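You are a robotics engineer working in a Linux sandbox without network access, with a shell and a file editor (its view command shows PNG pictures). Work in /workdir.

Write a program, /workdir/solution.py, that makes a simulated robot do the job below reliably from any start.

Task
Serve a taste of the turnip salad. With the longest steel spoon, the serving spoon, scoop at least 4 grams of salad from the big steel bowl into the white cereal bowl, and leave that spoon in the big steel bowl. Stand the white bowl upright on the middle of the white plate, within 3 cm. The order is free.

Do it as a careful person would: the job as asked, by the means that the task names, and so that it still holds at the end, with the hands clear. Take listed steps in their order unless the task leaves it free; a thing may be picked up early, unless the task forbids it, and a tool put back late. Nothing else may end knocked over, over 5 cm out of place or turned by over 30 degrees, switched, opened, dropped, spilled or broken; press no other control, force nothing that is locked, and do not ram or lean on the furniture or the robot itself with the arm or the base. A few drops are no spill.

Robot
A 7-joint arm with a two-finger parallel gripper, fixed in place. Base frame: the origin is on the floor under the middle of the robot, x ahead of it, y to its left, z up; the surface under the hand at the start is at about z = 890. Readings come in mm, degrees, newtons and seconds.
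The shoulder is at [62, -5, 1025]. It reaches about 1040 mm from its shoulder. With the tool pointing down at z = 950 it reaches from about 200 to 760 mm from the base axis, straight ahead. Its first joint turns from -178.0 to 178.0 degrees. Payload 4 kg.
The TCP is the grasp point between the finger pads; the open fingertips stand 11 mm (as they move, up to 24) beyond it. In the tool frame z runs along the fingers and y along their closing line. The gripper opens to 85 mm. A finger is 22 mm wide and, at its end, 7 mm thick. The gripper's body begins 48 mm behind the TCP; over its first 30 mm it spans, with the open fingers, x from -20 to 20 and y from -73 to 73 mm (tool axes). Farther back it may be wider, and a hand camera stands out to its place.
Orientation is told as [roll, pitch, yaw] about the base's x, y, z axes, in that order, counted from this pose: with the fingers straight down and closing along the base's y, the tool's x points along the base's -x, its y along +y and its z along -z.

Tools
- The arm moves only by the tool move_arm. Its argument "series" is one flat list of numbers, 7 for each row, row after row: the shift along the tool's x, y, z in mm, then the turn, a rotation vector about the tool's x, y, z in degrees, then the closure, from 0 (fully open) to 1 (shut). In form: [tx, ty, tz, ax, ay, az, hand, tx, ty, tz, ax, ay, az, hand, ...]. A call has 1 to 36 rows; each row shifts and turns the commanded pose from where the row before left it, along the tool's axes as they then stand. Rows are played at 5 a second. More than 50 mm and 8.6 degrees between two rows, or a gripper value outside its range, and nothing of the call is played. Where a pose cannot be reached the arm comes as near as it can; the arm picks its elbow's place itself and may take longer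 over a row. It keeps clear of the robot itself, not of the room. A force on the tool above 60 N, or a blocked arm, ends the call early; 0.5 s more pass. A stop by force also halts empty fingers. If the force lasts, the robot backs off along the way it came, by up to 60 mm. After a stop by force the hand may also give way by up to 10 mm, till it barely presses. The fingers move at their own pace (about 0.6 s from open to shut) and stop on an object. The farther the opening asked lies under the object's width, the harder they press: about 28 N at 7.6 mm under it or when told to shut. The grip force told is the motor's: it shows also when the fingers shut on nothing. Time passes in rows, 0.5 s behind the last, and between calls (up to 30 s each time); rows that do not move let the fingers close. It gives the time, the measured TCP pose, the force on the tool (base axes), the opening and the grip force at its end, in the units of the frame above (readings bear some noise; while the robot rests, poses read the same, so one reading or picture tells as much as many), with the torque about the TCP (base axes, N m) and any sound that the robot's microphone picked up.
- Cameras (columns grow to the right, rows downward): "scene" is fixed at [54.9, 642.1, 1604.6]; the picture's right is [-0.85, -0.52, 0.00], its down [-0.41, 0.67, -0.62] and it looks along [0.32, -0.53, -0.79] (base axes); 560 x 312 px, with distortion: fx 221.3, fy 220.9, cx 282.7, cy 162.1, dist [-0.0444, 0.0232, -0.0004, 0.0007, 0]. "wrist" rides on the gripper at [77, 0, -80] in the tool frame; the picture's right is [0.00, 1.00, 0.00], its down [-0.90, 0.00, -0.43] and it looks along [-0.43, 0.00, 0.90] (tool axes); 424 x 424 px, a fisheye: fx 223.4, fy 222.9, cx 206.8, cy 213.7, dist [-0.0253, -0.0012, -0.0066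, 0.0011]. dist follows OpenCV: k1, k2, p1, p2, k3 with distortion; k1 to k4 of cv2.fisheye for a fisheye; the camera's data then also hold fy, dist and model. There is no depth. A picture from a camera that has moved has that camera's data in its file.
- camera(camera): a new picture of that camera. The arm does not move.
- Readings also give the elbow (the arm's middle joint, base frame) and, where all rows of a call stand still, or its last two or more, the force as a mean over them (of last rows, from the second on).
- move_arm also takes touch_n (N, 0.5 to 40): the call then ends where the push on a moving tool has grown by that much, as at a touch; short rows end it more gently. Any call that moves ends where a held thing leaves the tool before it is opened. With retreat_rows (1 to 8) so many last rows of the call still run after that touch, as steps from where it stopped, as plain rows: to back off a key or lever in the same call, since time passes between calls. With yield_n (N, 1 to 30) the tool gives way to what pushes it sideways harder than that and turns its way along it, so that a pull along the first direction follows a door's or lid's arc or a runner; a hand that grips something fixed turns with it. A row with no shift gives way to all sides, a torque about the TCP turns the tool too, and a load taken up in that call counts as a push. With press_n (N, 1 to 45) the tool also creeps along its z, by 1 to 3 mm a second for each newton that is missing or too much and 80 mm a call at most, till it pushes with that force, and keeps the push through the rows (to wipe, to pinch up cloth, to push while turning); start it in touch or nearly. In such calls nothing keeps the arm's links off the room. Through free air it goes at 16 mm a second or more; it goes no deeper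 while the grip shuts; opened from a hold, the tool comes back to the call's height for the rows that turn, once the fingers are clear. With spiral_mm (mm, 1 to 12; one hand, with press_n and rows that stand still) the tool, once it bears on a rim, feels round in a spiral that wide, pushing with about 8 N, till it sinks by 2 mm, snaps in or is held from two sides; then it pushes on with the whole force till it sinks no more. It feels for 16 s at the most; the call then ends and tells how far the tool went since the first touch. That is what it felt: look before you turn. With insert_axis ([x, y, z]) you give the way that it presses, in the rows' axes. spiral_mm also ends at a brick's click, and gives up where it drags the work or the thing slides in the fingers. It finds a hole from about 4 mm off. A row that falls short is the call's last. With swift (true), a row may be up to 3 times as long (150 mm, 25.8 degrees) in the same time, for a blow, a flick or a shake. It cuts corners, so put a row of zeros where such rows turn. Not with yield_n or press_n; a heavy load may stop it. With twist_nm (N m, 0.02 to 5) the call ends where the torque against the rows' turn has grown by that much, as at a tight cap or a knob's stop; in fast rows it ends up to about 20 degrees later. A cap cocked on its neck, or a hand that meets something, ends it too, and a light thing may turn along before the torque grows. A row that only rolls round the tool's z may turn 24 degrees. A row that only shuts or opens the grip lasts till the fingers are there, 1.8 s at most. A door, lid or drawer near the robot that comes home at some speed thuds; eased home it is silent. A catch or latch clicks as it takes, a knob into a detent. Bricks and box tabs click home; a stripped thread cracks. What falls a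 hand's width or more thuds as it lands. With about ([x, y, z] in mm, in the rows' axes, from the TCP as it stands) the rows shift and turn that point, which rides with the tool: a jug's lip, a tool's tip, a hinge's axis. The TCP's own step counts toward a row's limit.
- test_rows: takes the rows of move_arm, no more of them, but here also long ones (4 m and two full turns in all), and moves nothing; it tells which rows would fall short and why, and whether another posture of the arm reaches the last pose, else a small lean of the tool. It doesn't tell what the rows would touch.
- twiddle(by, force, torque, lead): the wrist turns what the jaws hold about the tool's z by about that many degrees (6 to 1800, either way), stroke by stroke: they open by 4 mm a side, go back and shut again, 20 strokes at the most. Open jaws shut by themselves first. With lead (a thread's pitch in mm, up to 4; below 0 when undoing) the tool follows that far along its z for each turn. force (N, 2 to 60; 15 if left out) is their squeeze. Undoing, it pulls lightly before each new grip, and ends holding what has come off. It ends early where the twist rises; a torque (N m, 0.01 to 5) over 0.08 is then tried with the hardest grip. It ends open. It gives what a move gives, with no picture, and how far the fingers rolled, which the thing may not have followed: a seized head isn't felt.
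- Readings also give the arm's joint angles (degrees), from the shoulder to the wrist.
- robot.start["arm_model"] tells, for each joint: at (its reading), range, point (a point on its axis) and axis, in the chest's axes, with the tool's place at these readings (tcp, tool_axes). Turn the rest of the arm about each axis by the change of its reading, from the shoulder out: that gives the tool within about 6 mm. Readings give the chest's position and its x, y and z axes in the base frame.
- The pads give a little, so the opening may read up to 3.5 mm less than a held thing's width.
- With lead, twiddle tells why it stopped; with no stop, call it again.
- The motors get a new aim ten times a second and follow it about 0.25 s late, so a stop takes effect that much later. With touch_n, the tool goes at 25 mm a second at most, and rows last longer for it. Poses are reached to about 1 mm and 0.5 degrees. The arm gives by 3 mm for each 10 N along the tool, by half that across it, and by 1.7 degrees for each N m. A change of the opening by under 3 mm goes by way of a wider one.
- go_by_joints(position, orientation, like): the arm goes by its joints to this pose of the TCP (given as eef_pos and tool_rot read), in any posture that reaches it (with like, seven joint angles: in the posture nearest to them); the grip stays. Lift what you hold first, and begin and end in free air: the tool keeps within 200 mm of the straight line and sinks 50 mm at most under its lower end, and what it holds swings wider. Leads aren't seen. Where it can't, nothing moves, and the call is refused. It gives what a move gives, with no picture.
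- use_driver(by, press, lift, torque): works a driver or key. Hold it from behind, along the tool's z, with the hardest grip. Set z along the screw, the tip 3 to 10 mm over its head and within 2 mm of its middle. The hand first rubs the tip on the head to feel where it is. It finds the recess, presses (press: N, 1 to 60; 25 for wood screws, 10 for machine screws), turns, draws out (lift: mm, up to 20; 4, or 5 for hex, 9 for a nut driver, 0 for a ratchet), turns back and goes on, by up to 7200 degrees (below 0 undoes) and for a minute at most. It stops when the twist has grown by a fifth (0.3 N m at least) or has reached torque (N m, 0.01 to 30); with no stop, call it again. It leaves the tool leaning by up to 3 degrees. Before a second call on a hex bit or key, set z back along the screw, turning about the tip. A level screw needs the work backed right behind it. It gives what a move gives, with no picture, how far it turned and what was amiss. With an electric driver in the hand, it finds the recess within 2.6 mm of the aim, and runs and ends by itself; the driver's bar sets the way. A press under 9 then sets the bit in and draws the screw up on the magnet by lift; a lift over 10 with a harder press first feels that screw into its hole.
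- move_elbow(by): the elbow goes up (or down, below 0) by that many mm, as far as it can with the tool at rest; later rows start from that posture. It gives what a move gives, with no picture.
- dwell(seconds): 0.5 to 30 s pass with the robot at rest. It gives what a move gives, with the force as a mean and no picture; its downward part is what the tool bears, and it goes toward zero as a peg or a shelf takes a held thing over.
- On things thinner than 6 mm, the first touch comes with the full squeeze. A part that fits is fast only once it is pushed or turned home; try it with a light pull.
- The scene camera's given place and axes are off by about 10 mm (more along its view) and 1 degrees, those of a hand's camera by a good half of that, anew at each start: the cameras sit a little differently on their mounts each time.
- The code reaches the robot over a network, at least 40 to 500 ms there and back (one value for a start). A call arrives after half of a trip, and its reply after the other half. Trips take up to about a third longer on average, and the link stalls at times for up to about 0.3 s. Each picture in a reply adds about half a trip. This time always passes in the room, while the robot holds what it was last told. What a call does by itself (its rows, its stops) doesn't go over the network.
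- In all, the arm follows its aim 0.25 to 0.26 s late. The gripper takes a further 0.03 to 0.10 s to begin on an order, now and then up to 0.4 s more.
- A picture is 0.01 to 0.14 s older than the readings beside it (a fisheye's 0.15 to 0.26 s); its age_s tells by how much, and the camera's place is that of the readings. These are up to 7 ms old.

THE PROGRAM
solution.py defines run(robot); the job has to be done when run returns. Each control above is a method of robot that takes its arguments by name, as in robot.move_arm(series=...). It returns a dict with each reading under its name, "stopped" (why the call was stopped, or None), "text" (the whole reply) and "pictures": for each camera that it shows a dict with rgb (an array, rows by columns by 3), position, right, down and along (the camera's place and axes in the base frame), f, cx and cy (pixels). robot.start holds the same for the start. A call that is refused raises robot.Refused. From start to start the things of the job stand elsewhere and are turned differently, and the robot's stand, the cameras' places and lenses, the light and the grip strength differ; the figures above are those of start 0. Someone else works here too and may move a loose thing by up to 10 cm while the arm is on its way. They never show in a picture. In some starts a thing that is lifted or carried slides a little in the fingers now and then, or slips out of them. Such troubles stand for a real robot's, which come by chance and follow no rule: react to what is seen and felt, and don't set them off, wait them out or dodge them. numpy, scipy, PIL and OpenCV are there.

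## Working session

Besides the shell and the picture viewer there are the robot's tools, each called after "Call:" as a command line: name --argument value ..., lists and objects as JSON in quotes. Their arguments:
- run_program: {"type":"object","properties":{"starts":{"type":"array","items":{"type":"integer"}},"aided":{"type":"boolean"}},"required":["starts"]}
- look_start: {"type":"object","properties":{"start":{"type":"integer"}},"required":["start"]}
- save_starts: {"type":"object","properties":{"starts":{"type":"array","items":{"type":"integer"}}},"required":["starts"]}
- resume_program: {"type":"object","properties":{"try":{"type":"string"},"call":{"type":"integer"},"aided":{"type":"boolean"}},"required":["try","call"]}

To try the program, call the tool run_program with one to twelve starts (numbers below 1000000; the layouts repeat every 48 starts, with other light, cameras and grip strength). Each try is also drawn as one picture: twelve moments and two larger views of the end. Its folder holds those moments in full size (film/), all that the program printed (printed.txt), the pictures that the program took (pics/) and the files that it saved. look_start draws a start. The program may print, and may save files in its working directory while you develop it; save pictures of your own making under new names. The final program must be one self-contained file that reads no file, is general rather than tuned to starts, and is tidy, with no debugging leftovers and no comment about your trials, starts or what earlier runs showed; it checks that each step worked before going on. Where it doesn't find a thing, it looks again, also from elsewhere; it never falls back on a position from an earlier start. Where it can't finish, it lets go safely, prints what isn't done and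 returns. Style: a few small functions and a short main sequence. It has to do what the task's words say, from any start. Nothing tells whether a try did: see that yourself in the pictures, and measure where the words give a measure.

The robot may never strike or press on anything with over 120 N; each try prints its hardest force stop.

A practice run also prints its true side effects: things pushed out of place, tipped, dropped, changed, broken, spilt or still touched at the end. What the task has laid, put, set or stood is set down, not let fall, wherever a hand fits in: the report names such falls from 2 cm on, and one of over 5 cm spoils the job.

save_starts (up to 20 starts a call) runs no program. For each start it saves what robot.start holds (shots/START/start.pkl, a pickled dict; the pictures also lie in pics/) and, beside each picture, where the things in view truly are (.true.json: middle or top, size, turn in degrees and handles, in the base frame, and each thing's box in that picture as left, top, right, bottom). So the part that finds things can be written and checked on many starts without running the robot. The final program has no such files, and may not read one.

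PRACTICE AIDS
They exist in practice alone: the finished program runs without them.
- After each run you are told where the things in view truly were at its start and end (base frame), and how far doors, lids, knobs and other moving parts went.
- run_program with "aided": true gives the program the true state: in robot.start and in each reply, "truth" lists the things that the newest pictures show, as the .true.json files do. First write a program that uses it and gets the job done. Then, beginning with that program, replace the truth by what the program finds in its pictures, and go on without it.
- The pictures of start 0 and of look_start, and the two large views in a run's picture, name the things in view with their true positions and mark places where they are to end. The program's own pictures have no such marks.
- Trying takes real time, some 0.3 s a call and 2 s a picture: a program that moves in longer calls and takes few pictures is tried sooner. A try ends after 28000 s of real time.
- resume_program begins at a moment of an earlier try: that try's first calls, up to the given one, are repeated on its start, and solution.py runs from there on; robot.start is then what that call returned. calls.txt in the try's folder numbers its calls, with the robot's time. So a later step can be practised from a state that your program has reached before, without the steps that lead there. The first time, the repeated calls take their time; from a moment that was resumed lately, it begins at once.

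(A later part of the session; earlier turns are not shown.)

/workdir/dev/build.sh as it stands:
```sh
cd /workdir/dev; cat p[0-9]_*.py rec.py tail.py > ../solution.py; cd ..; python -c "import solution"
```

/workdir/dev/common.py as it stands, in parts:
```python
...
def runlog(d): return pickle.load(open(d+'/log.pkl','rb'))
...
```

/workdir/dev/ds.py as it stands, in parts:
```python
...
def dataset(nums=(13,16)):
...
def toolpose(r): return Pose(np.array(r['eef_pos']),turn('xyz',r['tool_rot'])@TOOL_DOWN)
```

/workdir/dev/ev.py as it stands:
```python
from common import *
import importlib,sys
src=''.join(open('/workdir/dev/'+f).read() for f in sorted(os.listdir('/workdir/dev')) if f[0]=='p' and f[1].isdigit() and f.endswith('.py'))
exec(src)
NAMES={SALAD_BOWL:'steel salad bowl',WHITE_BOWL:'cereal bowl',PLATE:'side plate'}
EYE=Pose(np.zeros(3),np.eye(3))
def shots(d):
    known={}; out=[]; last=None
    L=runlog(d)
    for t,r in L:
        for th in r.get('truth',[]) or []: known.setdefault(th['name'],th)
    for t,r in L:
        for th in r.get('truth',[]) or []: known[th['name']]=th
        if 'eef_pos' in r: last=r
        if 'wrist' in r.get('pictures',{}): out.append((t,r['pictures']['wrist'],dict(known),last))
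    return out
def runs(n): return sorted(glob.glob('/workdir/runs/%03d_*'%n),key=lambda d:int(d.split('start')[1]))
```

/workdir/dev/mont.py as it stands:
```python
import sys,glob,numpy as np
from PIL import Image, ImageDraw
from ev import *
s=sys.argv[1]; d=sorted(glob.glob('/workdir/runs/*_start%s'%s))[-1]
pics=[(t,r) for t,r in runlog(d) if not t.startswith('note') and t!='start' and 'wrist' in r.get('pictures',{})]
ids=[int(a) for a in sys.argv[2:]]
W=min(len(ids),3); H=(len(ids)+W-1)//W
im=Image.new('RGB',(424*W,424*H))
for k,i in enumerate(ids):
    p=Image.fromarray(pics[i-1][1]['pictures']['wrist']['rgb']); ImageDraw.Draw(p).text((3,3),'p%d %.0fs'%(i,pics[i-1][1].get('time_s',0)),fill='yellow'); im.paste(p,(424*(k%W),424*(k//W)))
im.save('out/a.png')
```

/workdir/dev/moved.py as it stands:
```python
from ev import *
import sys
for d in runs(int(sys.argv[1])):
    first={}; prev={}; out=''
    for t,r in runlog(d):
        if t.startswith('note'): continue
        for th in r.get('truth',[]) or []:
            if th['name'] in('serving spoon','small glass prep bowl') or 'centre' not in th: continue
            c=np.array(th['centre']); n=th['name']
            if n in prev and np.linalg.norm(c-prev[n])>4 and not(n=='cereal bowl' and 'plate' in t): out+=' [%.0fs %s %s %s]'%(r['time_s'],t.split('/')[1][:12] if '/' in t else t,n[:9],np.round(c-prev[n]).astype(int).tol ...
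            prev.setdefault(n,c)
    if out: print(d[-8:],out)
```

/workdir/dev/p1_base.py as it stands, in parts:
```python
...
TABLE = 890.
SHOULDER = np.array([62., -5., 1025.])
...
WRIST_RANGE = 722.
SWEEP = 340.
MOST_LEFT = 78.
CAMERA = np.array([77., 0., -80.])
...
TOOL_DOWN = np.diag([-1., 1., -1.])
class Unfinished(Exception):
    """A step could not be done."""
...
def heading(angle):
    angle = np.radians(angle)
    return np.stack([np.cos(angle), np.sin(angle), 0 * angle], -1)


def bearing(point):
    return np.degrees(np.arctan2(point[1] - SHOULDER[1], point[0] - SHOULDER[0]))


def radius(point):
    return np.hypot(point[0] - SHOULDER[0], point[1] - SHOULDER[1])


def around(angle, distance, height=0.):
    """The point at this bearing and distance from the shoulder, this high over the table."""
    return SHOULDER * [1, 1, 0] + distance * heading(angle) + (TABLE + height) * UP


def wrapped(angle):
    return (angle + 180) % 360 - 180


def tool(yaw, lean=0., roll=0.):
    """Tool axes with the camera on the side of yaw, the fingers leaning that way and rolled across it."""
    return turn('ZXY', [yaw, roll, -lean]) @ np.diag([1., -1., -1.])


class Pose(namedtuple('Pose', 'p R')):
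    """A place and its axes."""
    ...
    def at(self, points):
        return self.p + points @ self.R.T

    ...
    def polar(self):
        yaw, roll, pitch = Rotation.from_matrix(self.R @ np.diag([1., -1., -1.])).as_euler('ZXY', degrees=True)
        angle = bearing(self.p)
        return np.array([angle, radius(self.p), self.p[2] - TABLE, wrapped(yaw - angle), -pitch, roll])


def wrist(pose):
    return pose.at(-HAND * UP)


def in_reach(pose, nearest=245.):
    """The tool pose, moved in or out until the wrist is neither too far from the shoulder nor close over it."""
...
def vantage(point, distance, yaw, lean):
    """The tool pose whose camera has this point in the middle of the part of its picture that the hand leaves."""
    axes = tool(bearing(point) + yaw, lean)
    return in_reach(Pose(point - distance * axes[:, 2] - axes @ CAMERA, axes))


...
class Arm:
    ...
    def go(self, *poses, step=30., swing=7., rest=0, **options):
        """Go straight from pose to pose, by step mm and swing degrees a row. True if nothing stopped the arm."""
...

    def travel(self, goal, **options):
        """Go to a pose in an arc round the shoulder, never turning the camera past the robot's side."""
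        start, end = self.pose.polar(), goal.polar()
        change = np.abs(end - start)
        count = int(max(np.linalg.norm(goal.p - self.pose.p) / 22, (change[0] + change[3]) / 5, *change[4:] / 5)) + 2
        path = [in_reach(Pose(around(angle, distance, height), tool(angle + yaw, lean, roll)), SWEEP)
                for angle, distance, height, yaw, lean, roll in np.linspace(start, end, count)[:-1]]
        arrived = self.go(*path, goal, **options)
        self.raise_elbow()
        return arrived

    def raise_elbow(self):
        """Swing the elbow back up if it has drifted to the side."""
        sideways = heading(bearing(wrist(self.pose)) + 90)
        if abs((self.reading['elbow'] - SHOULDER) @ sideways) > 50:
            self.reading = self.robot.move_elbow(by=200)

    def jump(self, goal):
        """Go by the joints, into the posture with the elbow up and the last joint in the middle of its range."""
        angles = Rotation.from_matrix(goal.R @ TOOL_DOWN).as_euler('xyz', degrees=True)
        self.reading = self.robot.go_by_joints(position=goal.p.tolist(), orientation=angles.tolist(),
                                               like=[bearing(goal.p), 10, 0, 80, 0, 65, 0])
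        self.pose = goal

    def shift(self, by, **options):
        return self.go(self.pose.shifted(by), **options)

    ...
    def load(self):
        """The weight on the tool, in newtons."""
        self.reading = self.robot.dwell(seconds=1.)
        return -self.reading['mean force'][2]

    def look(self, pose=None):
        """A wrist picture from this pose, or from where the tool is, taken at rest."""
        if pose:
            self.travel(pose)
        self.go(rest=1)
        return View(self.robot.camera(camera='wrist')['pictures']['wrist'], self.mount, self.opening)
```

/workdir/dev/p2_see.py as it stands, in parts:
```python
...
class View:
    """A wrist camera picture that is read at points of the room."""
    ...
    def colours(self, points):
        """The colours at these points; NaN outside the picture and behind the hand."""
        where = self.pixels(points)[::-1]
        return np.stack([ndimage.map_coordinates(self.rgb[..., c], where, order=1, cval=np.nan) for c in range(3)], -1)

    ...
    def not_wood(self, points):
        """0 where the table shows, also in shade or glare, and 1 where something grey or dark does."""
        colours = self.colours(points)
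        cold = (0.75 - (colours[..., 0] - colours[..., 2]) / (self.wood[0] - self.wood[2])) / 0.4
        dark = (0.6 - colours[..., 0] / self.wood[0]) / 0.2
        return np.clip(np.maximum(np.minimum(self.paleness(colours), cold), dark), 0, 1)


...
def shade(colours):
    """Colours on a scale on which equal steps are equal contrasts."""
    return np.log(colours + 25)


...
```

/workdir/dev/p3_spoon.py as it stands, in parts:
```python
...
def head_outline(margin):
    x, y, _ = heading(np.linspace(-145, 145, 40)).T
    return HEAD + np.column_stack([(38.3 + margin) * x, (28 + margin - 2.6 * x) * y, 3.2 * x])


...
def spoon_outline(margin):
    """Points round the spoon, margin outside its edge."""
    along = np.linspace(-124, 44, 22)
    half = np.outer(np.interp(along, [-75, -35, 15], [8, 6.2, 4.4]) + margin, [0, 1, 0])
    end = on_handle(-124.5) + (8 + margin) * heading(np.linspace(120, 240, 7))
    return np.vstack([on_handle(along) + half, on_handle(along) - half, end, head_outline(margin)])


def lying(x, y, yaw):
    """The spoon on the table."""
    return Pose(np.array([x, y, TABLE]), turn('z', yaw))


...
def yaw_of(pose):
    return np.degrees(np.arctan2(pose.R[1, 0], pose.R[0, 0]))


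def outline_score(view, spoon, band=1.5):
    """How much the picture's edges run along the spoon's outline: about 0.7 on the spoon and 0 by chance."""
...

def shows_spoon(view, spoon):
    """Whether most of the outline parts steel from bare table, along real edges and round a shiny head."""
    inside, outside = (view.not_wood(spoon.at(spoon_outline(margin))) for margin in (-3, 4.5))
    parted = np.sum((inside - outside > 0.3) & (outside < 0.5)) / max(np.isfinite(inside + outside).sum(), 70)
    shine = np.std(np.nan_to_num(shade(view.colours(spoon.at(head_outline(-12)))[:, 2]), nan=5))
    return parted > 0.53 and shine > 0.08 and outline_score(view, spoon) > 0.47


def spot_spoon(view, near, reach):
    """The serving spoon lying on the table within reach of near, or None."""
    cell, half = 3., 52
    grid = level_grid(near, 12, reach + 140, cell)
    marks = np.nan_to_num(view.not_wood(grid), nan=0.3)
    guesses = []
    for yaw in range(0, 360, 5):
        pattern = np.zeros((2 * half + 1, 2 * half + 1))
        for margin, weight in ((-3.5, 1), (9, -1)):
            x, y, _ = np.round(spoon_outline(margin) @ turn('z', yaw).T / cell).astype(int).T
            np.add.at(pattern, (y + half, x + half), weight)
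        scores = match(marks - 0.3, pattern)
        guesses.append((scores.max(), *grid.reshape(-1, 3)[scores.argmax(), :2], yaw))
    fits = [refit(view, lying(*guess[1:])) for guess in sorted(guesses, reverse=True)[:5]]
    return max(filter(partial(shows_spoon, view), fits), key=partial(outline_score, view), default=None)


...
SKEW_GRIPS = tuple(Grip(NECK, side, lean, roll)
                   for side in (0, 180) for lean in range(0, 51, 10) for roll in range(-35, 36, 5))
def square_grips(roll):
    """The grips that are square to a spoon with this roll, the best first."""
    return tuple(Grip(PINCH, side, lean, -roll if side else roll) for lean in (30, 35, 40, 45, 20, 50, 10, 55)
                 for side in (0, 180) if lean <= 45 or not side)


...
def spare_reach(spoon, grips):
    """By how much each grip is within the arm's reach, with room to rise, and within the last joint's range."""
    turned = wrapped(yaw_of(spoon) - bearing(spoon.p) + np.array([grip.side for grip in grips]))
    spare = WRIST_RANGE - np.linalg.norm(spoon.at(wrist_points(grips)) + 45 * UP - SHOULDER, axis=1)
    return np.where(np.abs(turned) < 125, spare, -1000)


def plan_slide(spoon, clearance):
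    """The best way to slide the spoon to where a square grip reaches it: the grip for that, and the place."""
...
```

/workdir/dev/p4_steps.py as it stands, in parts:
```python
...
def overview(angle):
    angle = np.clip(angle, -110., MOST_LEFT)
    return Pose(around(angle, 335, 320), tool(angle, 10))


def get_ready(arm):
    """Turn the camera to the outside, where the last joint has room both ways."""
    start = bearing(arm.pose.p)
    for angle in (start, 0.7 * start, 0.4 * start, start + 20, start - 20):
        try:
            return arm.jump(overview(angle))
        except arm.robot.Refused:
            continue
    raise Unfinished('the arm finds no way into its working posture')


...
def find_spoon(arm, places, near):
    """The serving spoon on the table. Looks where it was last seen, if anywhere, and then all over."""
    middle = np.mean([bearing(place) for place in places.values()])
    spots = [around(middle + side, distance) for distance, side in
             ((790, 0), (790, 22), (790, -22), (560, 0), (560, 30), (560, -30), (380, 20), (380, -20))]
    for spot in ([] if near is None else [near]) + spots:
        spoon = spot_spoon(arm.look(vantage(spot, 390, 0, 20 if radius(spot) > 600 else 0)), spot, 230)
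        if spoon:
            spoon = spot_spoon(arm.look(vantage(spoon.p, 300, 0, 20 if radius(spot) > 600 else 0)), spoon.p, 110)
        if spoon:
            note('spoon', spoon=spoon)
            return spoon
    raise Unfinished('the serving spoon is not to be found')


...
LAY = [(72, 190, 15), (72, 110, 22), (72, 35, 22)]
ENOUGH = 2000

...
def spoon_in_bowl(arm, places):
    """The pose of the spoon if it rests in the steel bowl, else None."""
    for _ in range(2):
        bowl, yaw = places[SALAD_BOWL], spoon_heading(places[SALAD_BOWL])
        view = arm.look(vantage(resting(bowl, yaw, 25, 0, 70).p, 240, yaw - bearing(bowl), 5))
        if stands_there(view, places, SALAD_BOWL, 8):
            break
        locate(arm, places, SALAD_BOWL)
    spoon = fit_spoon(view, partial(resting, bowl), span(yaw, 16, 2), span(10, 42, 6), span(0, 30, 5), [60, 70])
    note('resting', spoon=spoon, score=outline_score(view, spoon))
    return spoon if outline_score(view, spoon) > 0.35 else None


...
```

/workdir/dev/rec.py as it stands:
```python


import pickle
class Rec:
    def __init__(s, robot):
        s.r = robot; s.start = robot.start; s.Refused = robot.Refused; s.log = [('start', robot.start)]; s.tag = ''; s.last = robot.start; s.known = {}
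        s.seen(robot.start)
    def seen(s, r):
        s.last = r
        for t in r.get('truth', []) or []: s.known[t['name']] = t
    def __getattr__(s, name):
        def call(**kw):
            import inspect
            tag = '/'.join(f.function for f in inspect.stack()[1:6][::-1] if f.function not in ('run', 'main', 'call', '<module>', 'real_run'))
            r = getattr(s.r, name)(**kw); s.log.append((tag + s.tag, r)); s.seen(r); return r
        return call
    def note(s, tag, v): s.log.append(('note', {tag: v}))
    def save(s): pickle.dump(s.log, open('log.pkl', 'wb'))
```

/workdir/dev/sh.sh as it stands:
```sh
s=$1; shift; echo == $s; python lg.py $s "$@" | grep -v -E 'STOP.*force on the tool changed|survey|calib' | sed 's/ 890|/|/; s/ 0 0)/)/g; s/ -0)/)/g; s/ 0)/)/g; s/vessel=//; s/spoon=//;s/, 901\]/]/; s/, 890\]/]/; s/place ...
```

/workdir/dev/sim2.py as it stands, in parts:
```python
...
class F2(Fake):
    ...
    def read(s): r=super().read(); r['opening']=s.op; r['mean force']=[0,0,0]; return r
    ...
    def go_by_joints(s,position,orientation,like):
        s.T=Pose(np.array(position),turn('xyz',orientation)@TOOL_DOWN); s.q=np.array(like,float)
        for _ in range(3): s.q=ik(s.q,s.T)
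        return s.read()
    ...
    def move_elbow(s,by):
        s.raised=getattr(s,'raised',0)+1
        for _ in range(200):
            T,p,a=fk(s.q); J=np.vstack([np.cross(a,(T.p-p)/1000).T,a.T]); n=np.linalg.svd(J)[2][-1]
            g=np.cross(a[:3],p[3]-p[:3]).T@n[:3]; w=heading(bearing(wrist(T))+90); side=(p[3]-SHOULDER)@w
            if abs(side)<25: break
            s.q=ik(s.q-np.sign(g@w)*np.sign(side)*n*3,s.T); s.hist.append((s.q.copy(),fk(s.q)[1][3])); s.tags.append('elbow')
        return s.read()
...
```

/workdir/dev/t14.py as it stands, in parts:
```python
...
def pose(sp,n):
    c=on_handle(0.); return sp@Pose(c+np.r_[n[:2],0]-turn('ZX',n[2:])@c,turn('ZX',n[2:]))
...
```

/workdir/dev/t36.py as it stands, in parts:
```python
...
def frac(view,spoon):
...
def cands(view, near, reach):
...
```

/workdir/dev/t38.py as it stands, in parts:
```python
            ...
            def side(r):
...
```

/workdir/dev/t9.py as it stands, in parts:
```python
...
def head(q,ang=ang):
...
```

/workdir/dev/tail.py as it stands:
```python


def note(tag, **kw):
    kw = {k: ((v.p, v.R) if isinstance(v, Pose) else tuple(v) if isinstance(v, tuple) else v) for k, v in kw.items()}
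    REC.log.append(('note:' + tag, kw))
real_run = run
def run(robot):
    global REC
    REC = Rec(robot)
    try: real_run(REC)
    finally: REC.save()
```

View /workdir/dev/out/a.png

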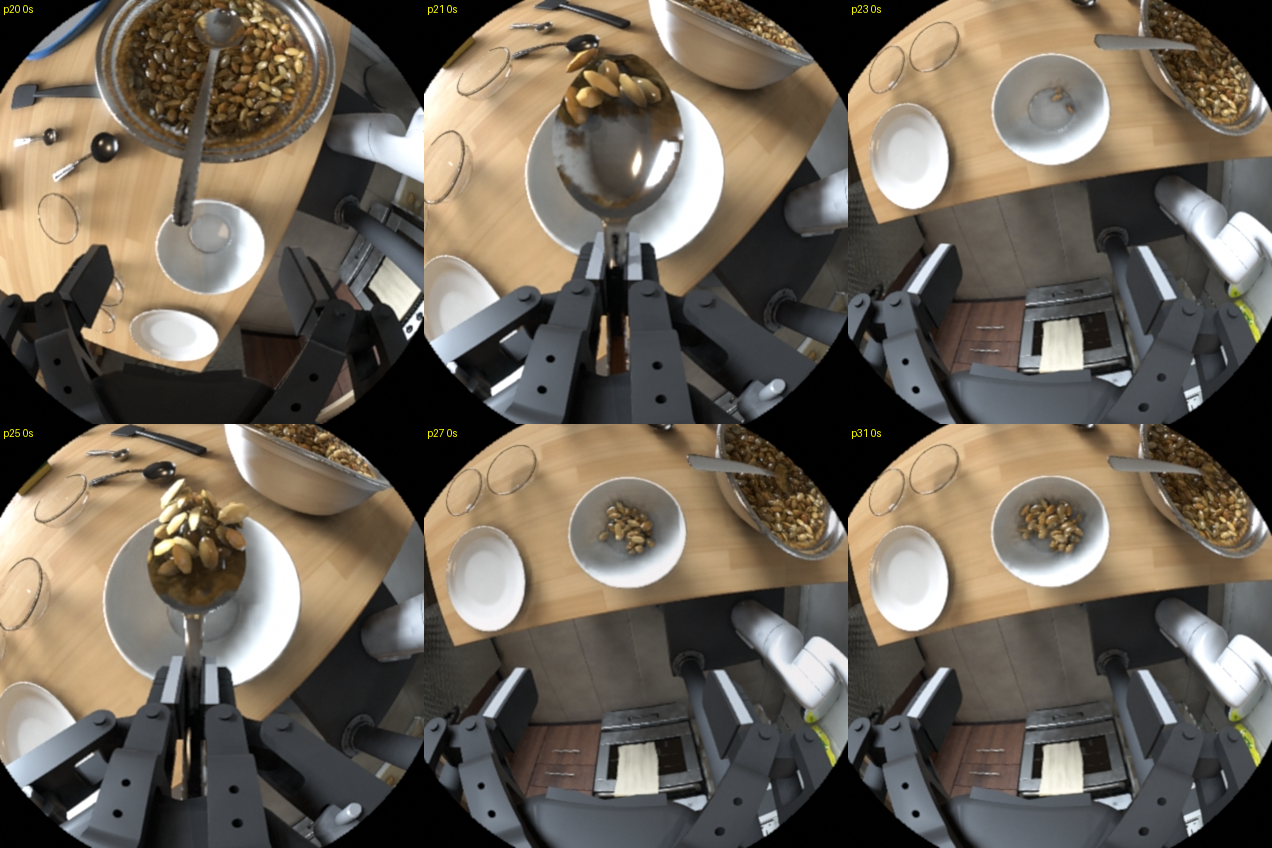

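```bash
cd /workdir/dev; python - <<'E'
s=open('p3_spoon.py').read()
a=s.index('def shows_spoon'); b=s.index('def spot_spoon')
s=s[:a]+'''def spoon_score(view, spoon):
    """How well the spoon shows in this pose (0 to 1): as steel parted from bare table, with edges and a shiny head."""
    inside, outside = (view.not_wood(spoon.at(spoon_outline(margin))) for margin in (-3, 4.5))
    parted = np.sum((inside - outside > 0.3) & (outside < 0.5)) / max(np.isfinite(inside + outside).sum(), 70)
    shine = np.std(np.nan_to_num(shade(view.colours(spoon.at(head_outline(-12)))[:, 2]), nan=5))
    return (parted + outline_score(view, spoon)) / 2 if shine > 0.08 else 0.


'''+s[b:]
s=s.replace('"""The serving spoon lying on the table within reach of near, or None."""','"""The pose of the serving spoon lying on the table within reach of near, and how well it shows."""')
s=s.replace('''    return max(filter(partial(shows_spoon, view), fits), key=partial(outline_score, view), default=None)
''','''    spoon = max(fits, key=partial(spoon_score, view))
    return spoon, spoon_score(view, spoon)
''')
open('p3_spoon.py','w').write(s)
s=open('p4_steps.py').read()
a=s.index('    for spot in ([] if near is None'); b=s.index("    raise Unfinished('the serving spoon is not to be found')")
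s=s[:a]+'''    for spot in ([] if near is None else [near]) + spots:
        lean = 20 if radius(spot) > 600 else 0
        spoon, score = spot_spoon(arm.look(vantage(spot, 390, 0, lean)), spot, 230)
        if score > 0.36:
            spoon, score = spot_spoon(arm.look(vantage(spoon.p, 300, 0, lean)), spoon.p, 110)
        if score > 0.5:
            note('spoon', spoon=spoon, score=score)
            return spoon
'''+s[b:]
s=s.replace('ENOUGH = 2000','''# Square millimetres of the white bowl's floor that about 7 g of salad cover.
ENOUGH = 1500''')
s=s.replace('''    for angle in (start, 0.7 * start, 0.4 * start, start + 20, start - 20):
        try:
            return arm.jump(overview(angle))
        except arm.robot.Refused:
            continue
    raise Unfinished('the arm finds no way into its working posture')
''','''    if not any(arm.jump(overview(angle)) for angle in (start, 0.7 * start, 0.4 * start, start + 20, start - 20)):
        raise Unfinished('the arm finds no way into its working posture')
''')
open('p4_steps.py','w').write(s)
s=open('p1_base.py').read()
s=s.replace('@ sideways) > 50','@ sideways) > 60')
a=s.index('    def travel(self'); b=s.index('    def shift(self')
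s=s[:a]+'''    def travel(self, goal, **options):
        """Go to a pose in a wide arc round the shoulder, never turning the camera past the robot's side."""
        start, end = self.pose.polar(), goal.polar()
        change = np.abs(end - start)
        count = int(max(np.linalg.norm(goal.p - self.pose.p) / 22, (change[0] + change[3]) / 5, *change[4:] / 5)) + 2
        path = [in_reach(Pose(around(angle, distance, height), tool(angle + yaw, lean, roll)), nearest=340)
                for angle, distance, height, yaw, lean, roll in np.linspace(start, end, count)[1:-1]]
        if not self.go(*path, goal, **options):
            return False
        if abs((self.reading['elbow'] - SHOULDER) @ heading(bearing(wrist(goal)) + 90)) > 60:
            self.reading = self.robot.move_elbow(by=200)
        return True

    def jump(self, goal):
        """Go by the joints, into the posture with the elbow up and the last joint in the middle of its range."""
        angles = Rotation.from_matrix(goal.R @ TOOL_DOWN).as_euler('xyz', degrees=True)
        try:
            self.reading = self.robot.go_by_joints(position=goal.p.tolist(), orientation=angles.tolist(),
                                                   like=[bearing(wrist(goal)), 10, 0, 80, 0, 65, 0])
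        except self.robot.Refused:
            return False
        self.pose = self.measured if self.reading['stopped'] else goal
        return not self.reading['stopped']

'''+s[b:]
s=s.replace('SWEEP = 340.\n','')
s=s.replace('''        if pose:
            self.travel(pose)
''','''        if pose and not self.travel(pose) and self.closure == 0 and not self.reading['stopped']:
            self.jump(pose)
''')
open('p1_base.py','w').write(s)
E
sh build.sh; cat > t37.py <<'E'
exec(open('t36.py').read().split('T_=[]')[0])
T=[];F=[]
for x in dataset((13,16,17,18)):
    if x['kind']!='find_spoon': continue
    v=View(x['pic'],x['mount'],85); tp=toolpose(x['last']); near=v.pose.p+tp.R[:,2]*(v.pose.p[2]-TABLE)/-tp.R[2,2]
    th=x['known']['serving spoon']; c=np.array(th['centre']); d=np.linalg.norm((near-c)[:2]); t=0
    for f in cands(v,near,230):
        sc=round(float(spoon_score(v,f)),2)
        if np.linalg.norm((f.p-c)[:2])<25 and abs(wrapped(yaw_of(f)-th['yaw']))<10: t=max(t,sc)
        elif np.linalg.norm((f.p-c)[:2])>60: F.append((sc,x['s'],x['n'],int(frac(v,f)[1])))
    if d<260: T.append((t,x['s'],x['n'],round(d)))
print(len(T),sorted(T)[:9]); print(sorted(set(F))[-8:])
E
python t37.py; python sim2.py 6 13 26 40 45 | tail -2
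```

```text
86 [(0, '138', 11, 256), (0.55, '138', 9, 98), (0.57, '184', 3, 136), (0.57, '184', 4, 138), (0.59, '138', 6, 4), (0.6, '138', 7, 253), (0.64, '138', 5, 157), (0.75, '11', 4, 8), (0.75, '11', 6, 7)]
[(0.49, '138', 2, 53), (0.49, '170', 2, 53), (0.49, '170', 2, 55), (0.49, '25', 4, 56), (0.5, '122', 1, 66), (0.5, '25', 4, 57), (0.52, '25', 2, 50), (0.53, '25', 2, 50)]
40 -81 25 80 115 107 145 1126 1 and_on_plate/carry_to_plate/travel
max [ 140   63   97  128  111  156 1198    2] median [  90   25   81  117  107  148 1126    1] mast [79 80 81 94 97] J3 128
```

```bash
cd /workdir/dev; python - <<'E'
s=open('p4_steps.py').read()
a=s.index('        if score > 0.36:'); b=s.index("    raise Unfinished('the serving spoon is not to be found')")
s=s[:a]+'''        for _ in range(2):
            if score < 0.36:
                break
            before, (spoon, score) = spoon, spot_spoon(arm.look(vantage(spoon.p, 300, 0, lean)), spoon.p, 110)
            if score > 0.5 and np.linalg.norm(spoon.p - before.p) < 30:
                note('spoon', spoon=spoon, score=score)
                return spoon
'''+s[b:]
open('p4_steps.py','w').write(s)
E
sh build.sh; cat > t42.py <<'E'
from ev import *
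free=lambda p:np.array([50.])
sp=lying(545,-806,-166); print(radius(sp.p),spare_reach(sp,SKEW_GRIPS).max(),spare_reach(sp,square_grips(0)).max())
for _ in range(3):
    g,sp=plan_slide(sp,free); print(g,sp.p.round(),round(yaw_of(sp)),spare_reach(sp,square_grips(0)).max().round())
# farthest radius by relative yaw
for rel in range(0,181,20):
    r=next(r for r in range(1150,700,-5) if spare_reach(lying(*around(0,r)[:2],rel),SKEW_GRIPS).max()>0); print((rel,r),end=' ')
R=[]
for s in range(48):
    d,t=load(s); n={x['name']:x for c in t.values() for x in c}.get('serving spoon')
    if n: sp=lying(*n['centre'][:2],n['yaw']); R.append((round(spare_reach(sp,SKEW_GRIPS).max()),s))
print('\n',len(R),sorted(R)[:14])
E
python t42.py
```

```text
935.3555473722279 -32.31443922595065 -186.84710187600285Traceback (most recent call last):
  File "/workdir/dev/t42.py", line 5, in <module>
    g,sp=plan_slide(sp,free); print(g,sp.p.round(),round(yaw_of(sp)),spare_reach(sp,square_grips(0)).max().round())
         ~~~~~~~~~~^^^^^^^^^
  File "<string>", line 524, in plan_slide
ev.Unfinished: the spoon lies out of reach
```

```bash
cd /workdir/dev; sed -i '4,5d' t42.py; python t42.py; python - <<'E'
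from ev import *
import collections
# how often, and how, things were moved by the other person
for n in (13,16,17,18):
  for d in runs(n):
    prev={}
    for t,r in runlog(d):
        if t.startswith('note'): continue
        for th in r.get('truth',[]) or []:
            if th['name'] not in ('serving spoon','cereal bowl','side plate','steel salad bowl'): continue
            c=np.array(th['centre']); nm=th['name']
            if nm in prev and prev[nm] is not None:
                if np.linalg.norm(c-prev[nm])>3:
                    if np.linalg.norm(c-prev[nm])>15 and abs(c[2]-prev[nm][2])<3 and np.linalg.norm(c-prev[nm])<110 and ('pinch' in t or 'lift_bowl' in t or nm in('side plate','steel salad bowl')): print(d[-8:],nm,round(radius(prev[nm])),'->',round(radius(c)),round(np.linalg.norm(c-prev[nm])),t[-40:])
                    prev[nm]=None
            prev.setdefault(nm,c)
E
```

```text
935.3555473722279 -32.31443922595065 -186.84710187600285
(0, 930) (20, 965) (40, 960) (60, 920) (80, 880) (100, 885) (120, 935) (140, 995) (160, 1015) (180, 980) 
 48 [(36, 40), (74, 29), (77, 8), (83, 11), (96, 6), (100, 7), (104, 13), (117, 25), (118, 0), (118, 12), (120, 37), (125, 45), (128, 4), (132, 9)]
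3_start1 serving spoon 823 -> 810 51 ve/fetch_spoon/lift_spoon/pinch_spoon/go
start116 serving spoon 778 -> 826 52 ve/fetch_spoon/lift_spoon/pinch_spoon/go
start122 serving spoon 774 -> 811 53 ve/fetch_spoon/lift_spoon/pinch_spoon/go
start157 cereal bowl 407 -> 352 56 serve/lift_bowl/go
start184 serving spoon 902 -> 937 45 e/fetch_spoon/slide_spoon/pinch_spoon/go
```

Call:
run_program --starts '[205,232,234,214,233,226,222,199,228,239,217,221]' --aided true

```text
start 205: the program ran to its end; ended at 326 s after 167 calls; force stops 0; side effects: none; picture: runs/019_start205/film.png
truly, at the start (base frame, mm): serving spoon middle [668.0, 580.0, 901.0], turned -80.0 degrees; steel salad bowl middle [368.0, 78.0, 953.0], turned 90.0 degrees; cereal bowl middle [271.0, 344.0, 924.0], turned -178.0 degrees; side plate middle [261.0, 677.0, 900.0], turned -83.0 degrees; measuring tablespoon middle [532.0, 263.0, 900.0], turned 38.0 degrees; black spatula middle [628.0, 157.0, 896.0], turned 6.0 degrees
truly, at the end (base frame, mm): serving spoon middle [353.0, 133.0, 991.0], turned -74.0 degrees; steel salad bowl middle [368.0, 78.0, 953.0], turned 90.0 degrees; cereal bowl middle [264.0, 679.0, 930.0], turned -86.0 degrees; side plate middle [261.0, 677.0, 900.0], turned -83.0 degrees; small glass prep bowl middle [464.0, 573.0, 913.0], turned 130.0 degrees; small glass prep bowl middle [453.0, 470.0, 913.0], turned 90.0 degrees; small glass prep bowl middle [549.0, 361.0, 913.0], turned 170.0 degrees
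truly, parts that move: processor spindle turns from 0 (shut) to 360 (open) degrees: 0 at the start, 0 to 0 on the way, 0 at the end

start 232: the program ran to its end; ended at 313 s after 161 calls; force stops 0; side effects: none; picture: runs/019_start232/film.png
truly, at the start (base frame, mm): serving spoon middle [554.0, -761.0, 901.0], turned -177.0 degrees; steel salad bowl middle [28.0, -368.0, 953.0], turned 0.0 degrees; cereal bowl middle [270.0, -320.0, 924.0], turned 0.0 degrees; side plate middle [595.0, -272.0, 900.0], turned -89.0 degrees; measuring tablespoon middle [213.0, -532.0, 900.0], turned -52.0 degrees; black spatula middle [107.0, -628.0, 896.0], turned -84.0 degrees
truly, at the end (base frame, mm): serving spoon middle [85.0, -375.0, 989.0], turned 174.0 degrees; steel salad bowl middle [28.0, -368.0, 953.0], turned 0.0 degrees; cereal bowl middle [599.0, -276.0, 930.0], turned 110.0 degrees; side plate middle [595.0, -272.0, 900.0], turned -89.0 degrees; small glass prep bowl middle [523.0, -464.0, 913.0], turned 40.0 degrees; small glass prep bowl middle [420.0, -453.0, 913.0], turned 0.0 degrees; small glass prep bowl middle [311.0, -549.0, 913.0], turned 80.0 degrees

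start 234: the program ran to its end; ended at 316 s after 163 calls; force stops 0; side effects: none; picture: runs/019_start234/film.png
truly, at the start (base frame, mm): serving spoon middle [485.0, 668.0, 901.0], turned -85.0 degrees; steel salad bowl middle [523.0, -3.0, 953.0], turned 135.0 degrees; cereal bowl middle [330.0, 127.0, 924.0], turned -29.0 degrees; side plate middle [100.0, 252.0, 900.0], turned -48.0 degrees; small glass prep bowl middle [306.0, 334.0, 913.0], turned 135.0 degrees; small glass prep bowl middle [241.0, 415.0, 913.0], turned 175.0 degrees; small glass prep bowl middle [451.0, 325.0, 913.0], turned -145.0 degrees; measuring tablespoon middle [509.0, 244.0, 900.0], turned 83.0 degrees
truly, at the end (base frame, mm): serving spoon middle [527.0, 48.0, 983.0], turned -90.0 degrees; steel salad bowl middle [523.0, -3.0, 953.0], turned 135.0 degrees; cereal bowl middle [103.0, 250.0, 930.0], turned 26.0 degrees; side plate middle [100.0, 252.0, 900.0], turned -48.0 degrees; small glass prep bowl middle [241.0, 415.0, 913.0], turned 175.0 degrees; small glass prep bowl middle [306.0, 334.0, 913.0], turned 135.0 degrees
truly, parts that move: processor spindle turns from 0 (shut) to 360 (open) degrees: 0 at the start, 0 to 0 on the way, 0 at the end
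Serving the salad is not done: the serving spoon is not to be found.

start 214: the program ran to its end; ended at 263 s after 118 calls; force stops 0; side effects: none; picture: runs/019_start214/film.png
truly, at the start (base frame, mm): serving spoon middle [527.0, 569.0, 901.0], turned 52.0 degrees; steel salad bowl middle [594.0, -3.0, 953.0], turned 135.0 degrees; cereal bowl middle [389.0, 134.0, 924.0], turned 135.0 degrees; side plate middle [97.0, 359.0, 900.0], turned -129.0 degrees
truly, at the end (base frame, mm): serving spoon middle [594.0, 67.0, 994.0], turned -90.0 degrees; steel salad bowl middle [594.0, -3.0, 953.0], turned 135.0 degrees; cereal bowl middle [100.0, 357.0, 930.0], turned -162.0 degrees; side plate middle [97.0, 359.0, 900.0], turned -129.0 degrees; small glass prep bowl middle [312.0, 415.0, 913.0], turned 175.0 degrees; small glass prep bowl middle [377.0, 334.0, 913.0], turned 135.0 degrees

start 233: the program ran to its end; ended at 280 s after 123 calls; force stops 0; side effects: none; picture: runs/019_start233/film.png
truly, at the start (base frame, mm): serving spoon middle [644.0, 574.0, 901.0], turned -91.0 degrees; steel salad bowl middle [310.0, 9.0, 953.0], turned -7.0 degrees; cereal bowl middle [247.0, 326.0, 924.0], turned -142.0 degrees; side plate middle [258.0, 559.0, 900.0], turned -82.0 degrees; measuring tablespoon middle [532.0, 263.0, 900.0], turned 38.0 degrees; black spatula middle [628.0, 158.0, 896.0], turned 6.0 degrees; small glass prep bowl middle [549.0, 361.0, 913.0], turned 170.0 degrees; measuring teaspoon middle [659.0, 248.0, 897.0], turned 15.0 degrees
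truly, at the end (base frame, mm): serving spoon middle [307.0, 62.0, 986.0], turned -87.0 degrees; steel salad bowl middle [310.0, 9.0, 953.0], turned -7.0 degrees; cereal bowl middle [259.0, 562.0, 930.0], turned -53.0 degrees; side plate middle [258.0, 559.0, 900.0], turned -82.0 degrees; small glass prep bowl middle [453.0, 470.0, 913.0], turned 90.0 degrees; small glass prep bowl middle [464.0, 573.0, 913.0], turned 130.0 degrees; small glass prep bowl middle [549.0, 361.0, 913.0], turned 170.0 degrees; measuring tablespoon middle [532.0, 263.0, 900.0], turned 38.0 degrees
truly, parts that move: processor spindle turns from 0 (shut) to 360 (open) degrees: 0 at the start, 0 to 0 on the way, 0 at the end

start 226: the program ran to its end; ended at 288 s after 128 calls; force stops 0; side effects: none; picture: runs/019_start226/film.png
truly, at the start (base frame, mm): serving spoon middle [670.0, 380.0, 901.0], turned 98.0 degrees; steel salad bowl middle [368.0, -22.0, 953.0], turned 90.0 degrees; cereal bowl middle [279.0, 208.0, 924.0], turned -5.0 degrees; side plate middle [290.0, 490.0, 900.0], turned 90.0 degrees; small glass prep bowl middle [549.0, 261.0, 913.0], turned 170.0 degrees; measuring tablespoon middle [532.0, 163.0, 900.0], turned 38.0 degrees; small glass prep bowl middle [453.0, 370.0, 913.0], turned 90.0 degrees; small glass prep bowl middle [464.0, 473.0, 913.0], turned 130.0 degrees; measuring teaspoon middle [659.0, 148.0, 897.0], turned 15.0 degrees; black spatula middle [628.0, 58.0, 896.0], turned 6.0 degrees
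truly, at the end (base frame, mm): serving spoon middle [373.0, 32.0, 985.0], turned -93.0 degrees; steel salad bowl middle [368.0, -22.0, 953.0], turned 90.0 degrees; cereal bowl middle [296.0, 489.0, 930.0], turned 81.0 degrees; side plate middle [290.0, 490.0, 900.0], turned 90.0 degrees; small glass prep bowl middle [453.0, 370.0, 913.0], turned 90.0 degrees; small glass prep bowl middle [464.0, 473.0, 913.0], turned 130.0 degrees; small glass prep bowl middle [549.0, 261.0, 913.0], turned 170.0 degrees; measuring tablespoon middle [532.0, 163.0, 900.0], turned 38.0 degrees

start 222: the program ran to its end; ended at 334 s after 166 calls; force stops 0; side effects: something was spilt; picture: runs/019_start222/film.png
truly, at the start (base frame, mm): serving spoon middle [794.0, 450.0, 901.0], turned 176.0 degrees; steel salad bowl middle [368.0, -22.0, 953.0], turned 90.0 degrees; cereal bowl middle [286.0, 225.0, 924.0], turned -30.0 degrees; side plate middle [256.0, 464.0, 900.0], turned -83.0 degrees; small glass prep bowl middle [453.0, 370.0, 913.0], turned 90.0 degrees
truly, at the end (base frame, mm): serving spoon middle [373.0, 20.0, 981.0], turned -92.0 degrees; steel salad bowl middle [371.0, -18.0, 953.0], turned 95.0 degrees; cereal bowl middle [258.0, 465.0, 930.0], turned 36.0 degrees; side plate middle [256.0, 464.0, 900.0], turned -83.0 degrees; small glass prep bowl middle [453.0, 370.0, 913.0], turned 90.0 degrees; small glass prep bowl middle [464.0, 473.0, 913.0], turned 130.0 degrees; small glass prep bowl middle [549.0, 261.0, 913.0], turned 170.0 degrees; measuring tablespoon middle [532.0, 163.0, 900.0], turned 38.0 degrees

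start 199: the program ran to its end; ended at 379 s after 164 calls; force stops 0; side effects: none; picture: runs/019_start199/film.png
truly, at the start (base frame, mm): serving spoon middle [698.0, 524.0, 901.0], turned -78.0 degrees; steel salad bowl middle [368.0, 28.0, 953.0], turned 90.0 degrees; cereal bowl middle [275.0, 281.0, 924.0], turned 45.0 degrees; side plate middle [279.0, 623.0, 900.0], turned -92.0 degrees; small glass prep bowl middle [453.0, 420.0, 913.0], turned 90.0 degrees; small glass prep bowl middle [464.0, 523.0, 913.0], turned 130.0 degrees
truly, at the end (base frame, mm): serving spoon middle [363.0, 89.0, 994.0], turned -83.0 degrees; steel salad bowl middle [368.0, 28.0, 953.0], turned 90.0 degrees; cereal bowl middle [279.0, 627.0, 930.0], turned 149.0 degrees; side plate middle [279.0, 623.0, 900.0], turned -92.0 degrees; small glass prep bowl middle [464.0, 523.0, 913.0], turned 130.0 degrees; small glass prep bowl middle [453.0, 420.0, 913.0], turned 90.0 degrees; small glass prep bowl middle [549.0, 311.0, 913.0], turned 170.0 degrees
truly, parts that move: processor spindle turns from 0 (shut) to 360 (open) degrees: 0 at the start, 0 to 0 on the way, 0 at the end

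start 228: the program ran to its end; ended at 318 s after 127 calls; force stops 0; side effects: none; picture: runs/019_start228/film.png
truly, at the start (base frame, mm): serving spoon middle [676.0, 464.0, 901.0], turned 169.0 degrees; steel salad bowl middle [340.0, -42.0, 953.0], turned -179.0 degrees; cereal bowl middle [234.0, 256.0, 924.0], turned 90.0 degrees; side plate middle [246.0, 503.0, 900.0], turned -93.0 degrees; measuring tablespoon middle [532.0, 213.0, 900.0], turned 38.0 degrees
truly, at the end (base frame, mm): steel salad bowl middle [340.0, -42.0, 953.0], turned -179.0 degrees; cereal bowl middle [249.0, 504.0, 930.0], turned 160.0 degrees; side plate middle [246.0, 503.0, 900.0], turned -93.0 degrees; small glass prep bowl middle [453.0, 420.0, 913.0], turned 90.0 degrees; small glass prep bowl middle [464.0, 523.0, 913.0], turned 130.0 degrees; small glass prep bowl middle [549.0, 311.0, 913.0], turned 170.0 degrees; measuring tablespoon middle [532.0, 213.0, 900.0], turned 38.0 degrees
truly, parts that move: processor spindle turns from 0 (shut) to 360 (open) degrees: 0 at the start, 0 to 0 on the way, 0 at the end

start 239: the program ran to its end; ended at 315 s after 154 calls; force stops 0; side effects: none; picture: runs/019_start239/film.png
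truly, at the start (base frame, mm): serving spoon middle [670.0, 507.0, 901.0], turned -78.0 degrees; steel salad bowl middle [344.0, -83.0, 953.0], turned 5.0 degrees; cereal bowl middle [276.0, 167.0, 924.0], turned 24.0 degrees; side plate middle [280.0, 624.0, 900.0], turned -84.0 degrees; small glass prep bowl middle [453.0, 420.0, 913.0], turned 90.0 degrees; small glass prep bowl middle [549.0, 311.0, 913.0], turned 170.0 degrees; measuring tablespoon middle [532.0, 213.0, 900.0], turned 38.0 degrees; small glass prep bowl middle [464.0, 523.0, 913.0], turned 130.0 degrees
truly, at the end (base frame, mm): serving spoon middle [361.0, -33.0, 981.0], turned -105.0 degrees; steel salad bowl middle [344.0, -83.0, 953.0], turned 5.0 degrees; cereal bowl middle [284.0, 626.0, 930.0], turned 136.0 degrees; side plate middle [280.0, 624.0, 900.0], turned -84.0 degrees; small glass prep bowl middle [464.0, 523.0, 913.0], turned 130.0 degrees; small glass prep bowl middle [453.0, 420.0, 913.0], turned 90.0 degrees; small glass prep bowl middle [549.0, 311.0, 913.0], turned 170.0 degrees
truly, parts that move: processor spindle turns from 0 (shut) to 360 (open) degrees: 0 at the start, 0 to 0 on the way, 0 at the end

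start 217: the program ran to its end; ended at 222 s after 127 calls; force stops 0; side effects: none; picture: runs/019_start217/film.png
truly, at the start (base frame, mm): serving spoon middle [796.0, 512.0, 901.0], turned -172.0 degrees; steel salad bowl middle [368.0, 28.0, 953.0], turned 90.0 degrees; cereal bowl middle [288.0, 276.0, 924.0], turned 97.0 degrees; side plate middle [290.0, 540.0, 900.0], turned 90.0 degrees; small glass prep bowl middle [453.0, 420.0, 913.0], turned 90.0 degrees
truly, at the end (base frame, mm): serving spoon middle [796.0, 512.0, 901.0], turned -172.0 degrees; steel salad bowl middle [368.0, 28.0, 953.0], turned 90.0 degrees; cereal bowl middle [293.0, 543.0, 930.0], turned -171.0 degrees; side plate middle [290.0, 540.0, 900.0], turned 90.0 degrees; small glass prep bowl middle [453.0, 420.0, 913.0], turned 90.0 degrees; small glass prep bowl middle [464.0, 523.0, 913.0], turned 130.0 degrees; small glass prep bowl middle [549.0, 311.0, 913.0], turned 170.0 degrees; measuring tablespoon middle [532.0, 213.0, 900.0], turned 38.0 degrees
Serving the salad is not done: the serving spoon is not to be found.

start 221: the program ran to its end; ended at 286 s after 150 calls; force stops 0; side effects: something was spilt; picture: runs/019_start221/film.png
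truly, at the start (base frame, mm): serving spoon middle [729.0, 498.0, 901.0], turned -27.0 degrees; steel salad bowl middle [397.0, -19.0, 953.0], turned -83.0 degrees; cereal bowl middle [370.0, 270.0, 924.0], turned 90.0 degrees; side plate middle [303.0, 475.0, 900.0], turned 88.0 degrees
truly, at the end (base frame, mm): steel salad bowl middle [397.0, -19.0, 953.0], turned -83.0 degrees; cereal bowl middle [306.0, 475.0, 930.0], turned 159.0 degrees; side plate middle [303.0, 475.0, 900.0], turned 88.0 degrees; small glass prep bowl middle [503.0, 420.0, 913.0], turned 90.0 degrees; small glass prep bowl middle [514.0, 523.0, 913.0], turned 130.0 degrees; small glass prep bowl middle [599.0, 311.0, 913.0], turned 170.0 degrees; measuring tablespoon middle [582.0, 213.0, 900.0], turned 38.0 degrees
truly, parts that move: processor spindle turns from 0 (shut) to 360 (open) degrees: 0 at the start, 0 to 0 on the way, 0 at the end
```

```bash
cd /workdir/dev; python moved.py 19 | sed 's/\[[0-9]*s look_down_on cereal bo[^]]*\]\]//' | grep '\['; sh sh.sh 217 | head -12;  sh sh.sh 234 | sed -n '/regauge/,/locate plate/p'; sh sh.sh 222 | sed -n '/regauge/,/locate plate/p'; sh sh.sh 221 | sed -n '/regauge/,/locate plate/p'
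```

```text
start222  [240s pour steel sal [3, 4, 0]] 
== 217
41s p8 locate white bowl [290,275] 0.67 true [288,276]
 69s STOP serve/locate/look_down_on/look/travel None row 1 [315,89,1225]
70s p12 locate steel bowl [368,26] 0.73 true [368,28]
 129s STOP serve/fetch_spoon/find_spoon/look/travel None row 1 [551,91,1110]
172s p32 locate plate [290,540] 0.78 true [290,540]
177s p33 locate white bowl [289,276] 0.79 true [288,276]
184s p34 stands white bowl [287,276] 0.45 op 42.4 true [288,276]
188s p35 stands white bowl [288,275] 0.25 op 42.0 true [288,276]
193s p35 bowl up op 11.9 
203s p36 stands plate [290,538] 0.32 op 11.9 true [290,540]
208s p36 down load=2.48 z=956.80 op 11.9 
93s p15 regauge (527 -135 1146|-90 -8) 0.57 op 11.8 true [529,-134,1154] y-89 t8
95s p16 stands steel bowl [523,-4] 0.56 op 11.8 true [523,-3]
106s p16 laid (525 56 988|-90 22) tip=67.05 op 11.8 true [527,52,995] y-89 t24
121s p17 stands steel bowl [524,-2] 0.43 true [523,-3]
121s p17 resting (521 60 985|-92 25) 0.39 true [527,52,994] y-89 t24
131s p17 regripped op 9.2 
150s p18 stands white bowl [330,127] 0.45 op 9.2 true [330,127]
156s p18 poured op 9.2 
164s p19 stands steel bowl [524,-2] 0.70 op 9.6 true [523,-3]
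175s p19 laid (526 55 970|-90 22) tip=48.85 op 9.6 true [527,48,983] y-90 t33
185s p20 locate white bowl [330,127] 0.85 true [330,127]
185s p20 area area=2851 
189s p21 stands steel bowl [524,-2] 0.43 true [523,-3]
189s p21 resting (526 86 988|-91 34) 0.34 true [527,48,983] y-90 t33
 264s STOP on_plate/locate/look_down_on/look/travel None row 1 [32,239,1119]
265s p34 locate plate [100,252] 0.83 true [100,252]
118s p19 regauge (364 -158 1148|-93 -21) 0.54 op 11.4 true [364,-155,1156] y-92 t23
120s p20 stands steel bowl [370,-22] 0.66 op 11.4 true [368,-22]
130s p20 laid (373 36 988|-93 22) tip=67.07 op 11.4 true [372,34,995] y-93 t24
145s p21 stands steel bowl [369,-22] 0.47 true [368,-22]
145s p21 resting (373 39 985|-93 24) 0.63 true [372,33,995] y-93 t24
155s p21 regripped op 10.2 
174s p22 stands white bowl [287,227] 0.60 op 10.2 true [286,225]
180s p22 poured op 10.2 
187s p23 stands steel bowl [370,-21] 0.79 op 9.7 true [368,-22]
197s p23 laid (374 34 982|-93 22) tip=61.68 op 9.7 true [375,24,973] y-92 t38
207s p24 locate white bowl [287,226] 0.86 true [286,225]
207s p24 area area=0 
211s p25 stands steel bowl [368,-21] 0.47 true [368,-22]
211s p25 resting (375 40 979|-95 29) 0.47 true [375,24,973] y-92 t38
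222s p25 regripped op 10.6 
242s p26 stands white bowl [287,226] 0.56 op 10.6 true [286,225]
248s p26 poured op 10.6 
255s p27 stands steel bowl [372,-18] 0.77 op 10.6 true [371,-18]
265s p27 laid (374 37 985|-93 22) tip=65.57 op 10.6 true [373,20,981] y-92 t30
274s p28 locate white bowl [287,226] 0.86 true [286,225]
274s p28 area area=2658 
279s p29 stands steel bowl [372,-19] 0.49 true [371,-18]
279s p29 resting (376 36 982|-92 25) 0.37 true [373,20,981] y-93 t30
288s p30 locate plate [256,464] 0.89 true [256,464]
143s p22 regauge (402 102 1137|-93 34 -1) 0.49 op 11.3 true [401,94,1145] y-92 t36
145s p23 stands steel bowl [397,-19] 0.80 op 11.3 true [397,-19]
155s p23 laid (399 41 986|-93 22) tip=65.59 op 11.3 true [398,35,995] y-92 t24
163s p24 stands steel bowl [397,-20] 0.50 true [397,-19]
163s p24 resting (398 40 985|-93 23) 0.57 true [398,35,994] y-92 t24
172s p24 regripped op 9.4 
193s p25 stands white bowl [370,272] 0.34 op 9.4 true [370,270]
198s p25 poured op 9.4 
206s p26 stands steel bowl [397,-19] 0.68 op 9.4 true [397,-19]
216s p26 laid (401 39 983|-92 22) tip=63.26 op 9.4 true [400,35,992] y-92 t26
226s p27 locate white bowl [371,271] 0.83 true [370,270]
226s p27 area area=3928 
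230s p28 stands steel bowl [397,-20] 0.51 true [397,-19]
230s p28 resting (402 40 984|-91 25) 0.56 true [401,35,990] y-92 t28
240s p29 locate plate [303,476] 0.77 true [303,475]
```

```bash
cd /workdir/dev; python - <<'E'
import glob
from PIL import Image, ImageDraw
from ev import *
def P(s,i):
    d=sorted(glob.glob('/workdir/runs/*_start%s'%s))[-1]
    pics=[r for t,r in runlog(d) if not t.startswith('note') and t!='start' and 'wrist' in r.get('pictures',{})]
    p=Image.fromarray(pics[i-2]['pictures']['wrist']['rgb']); ImageDraw.Draw(p).text((3,3),'%s p%d'%(s,i),fill='yellow'); return p
L=[(222,22),(222,24),(222,26),(221,25),(221,27),(221,28)]
im=Image.new('RGB',(424*3,424*2))
for k,a in enumerate(L): im.paste(P(*a),(424*(k%3),424*(k//3)))
im.save('out/a.png')
E
sed -i 's/pics\[i-1\]/pics[i-2]/g' mont.py
```

```text
(no output)
```

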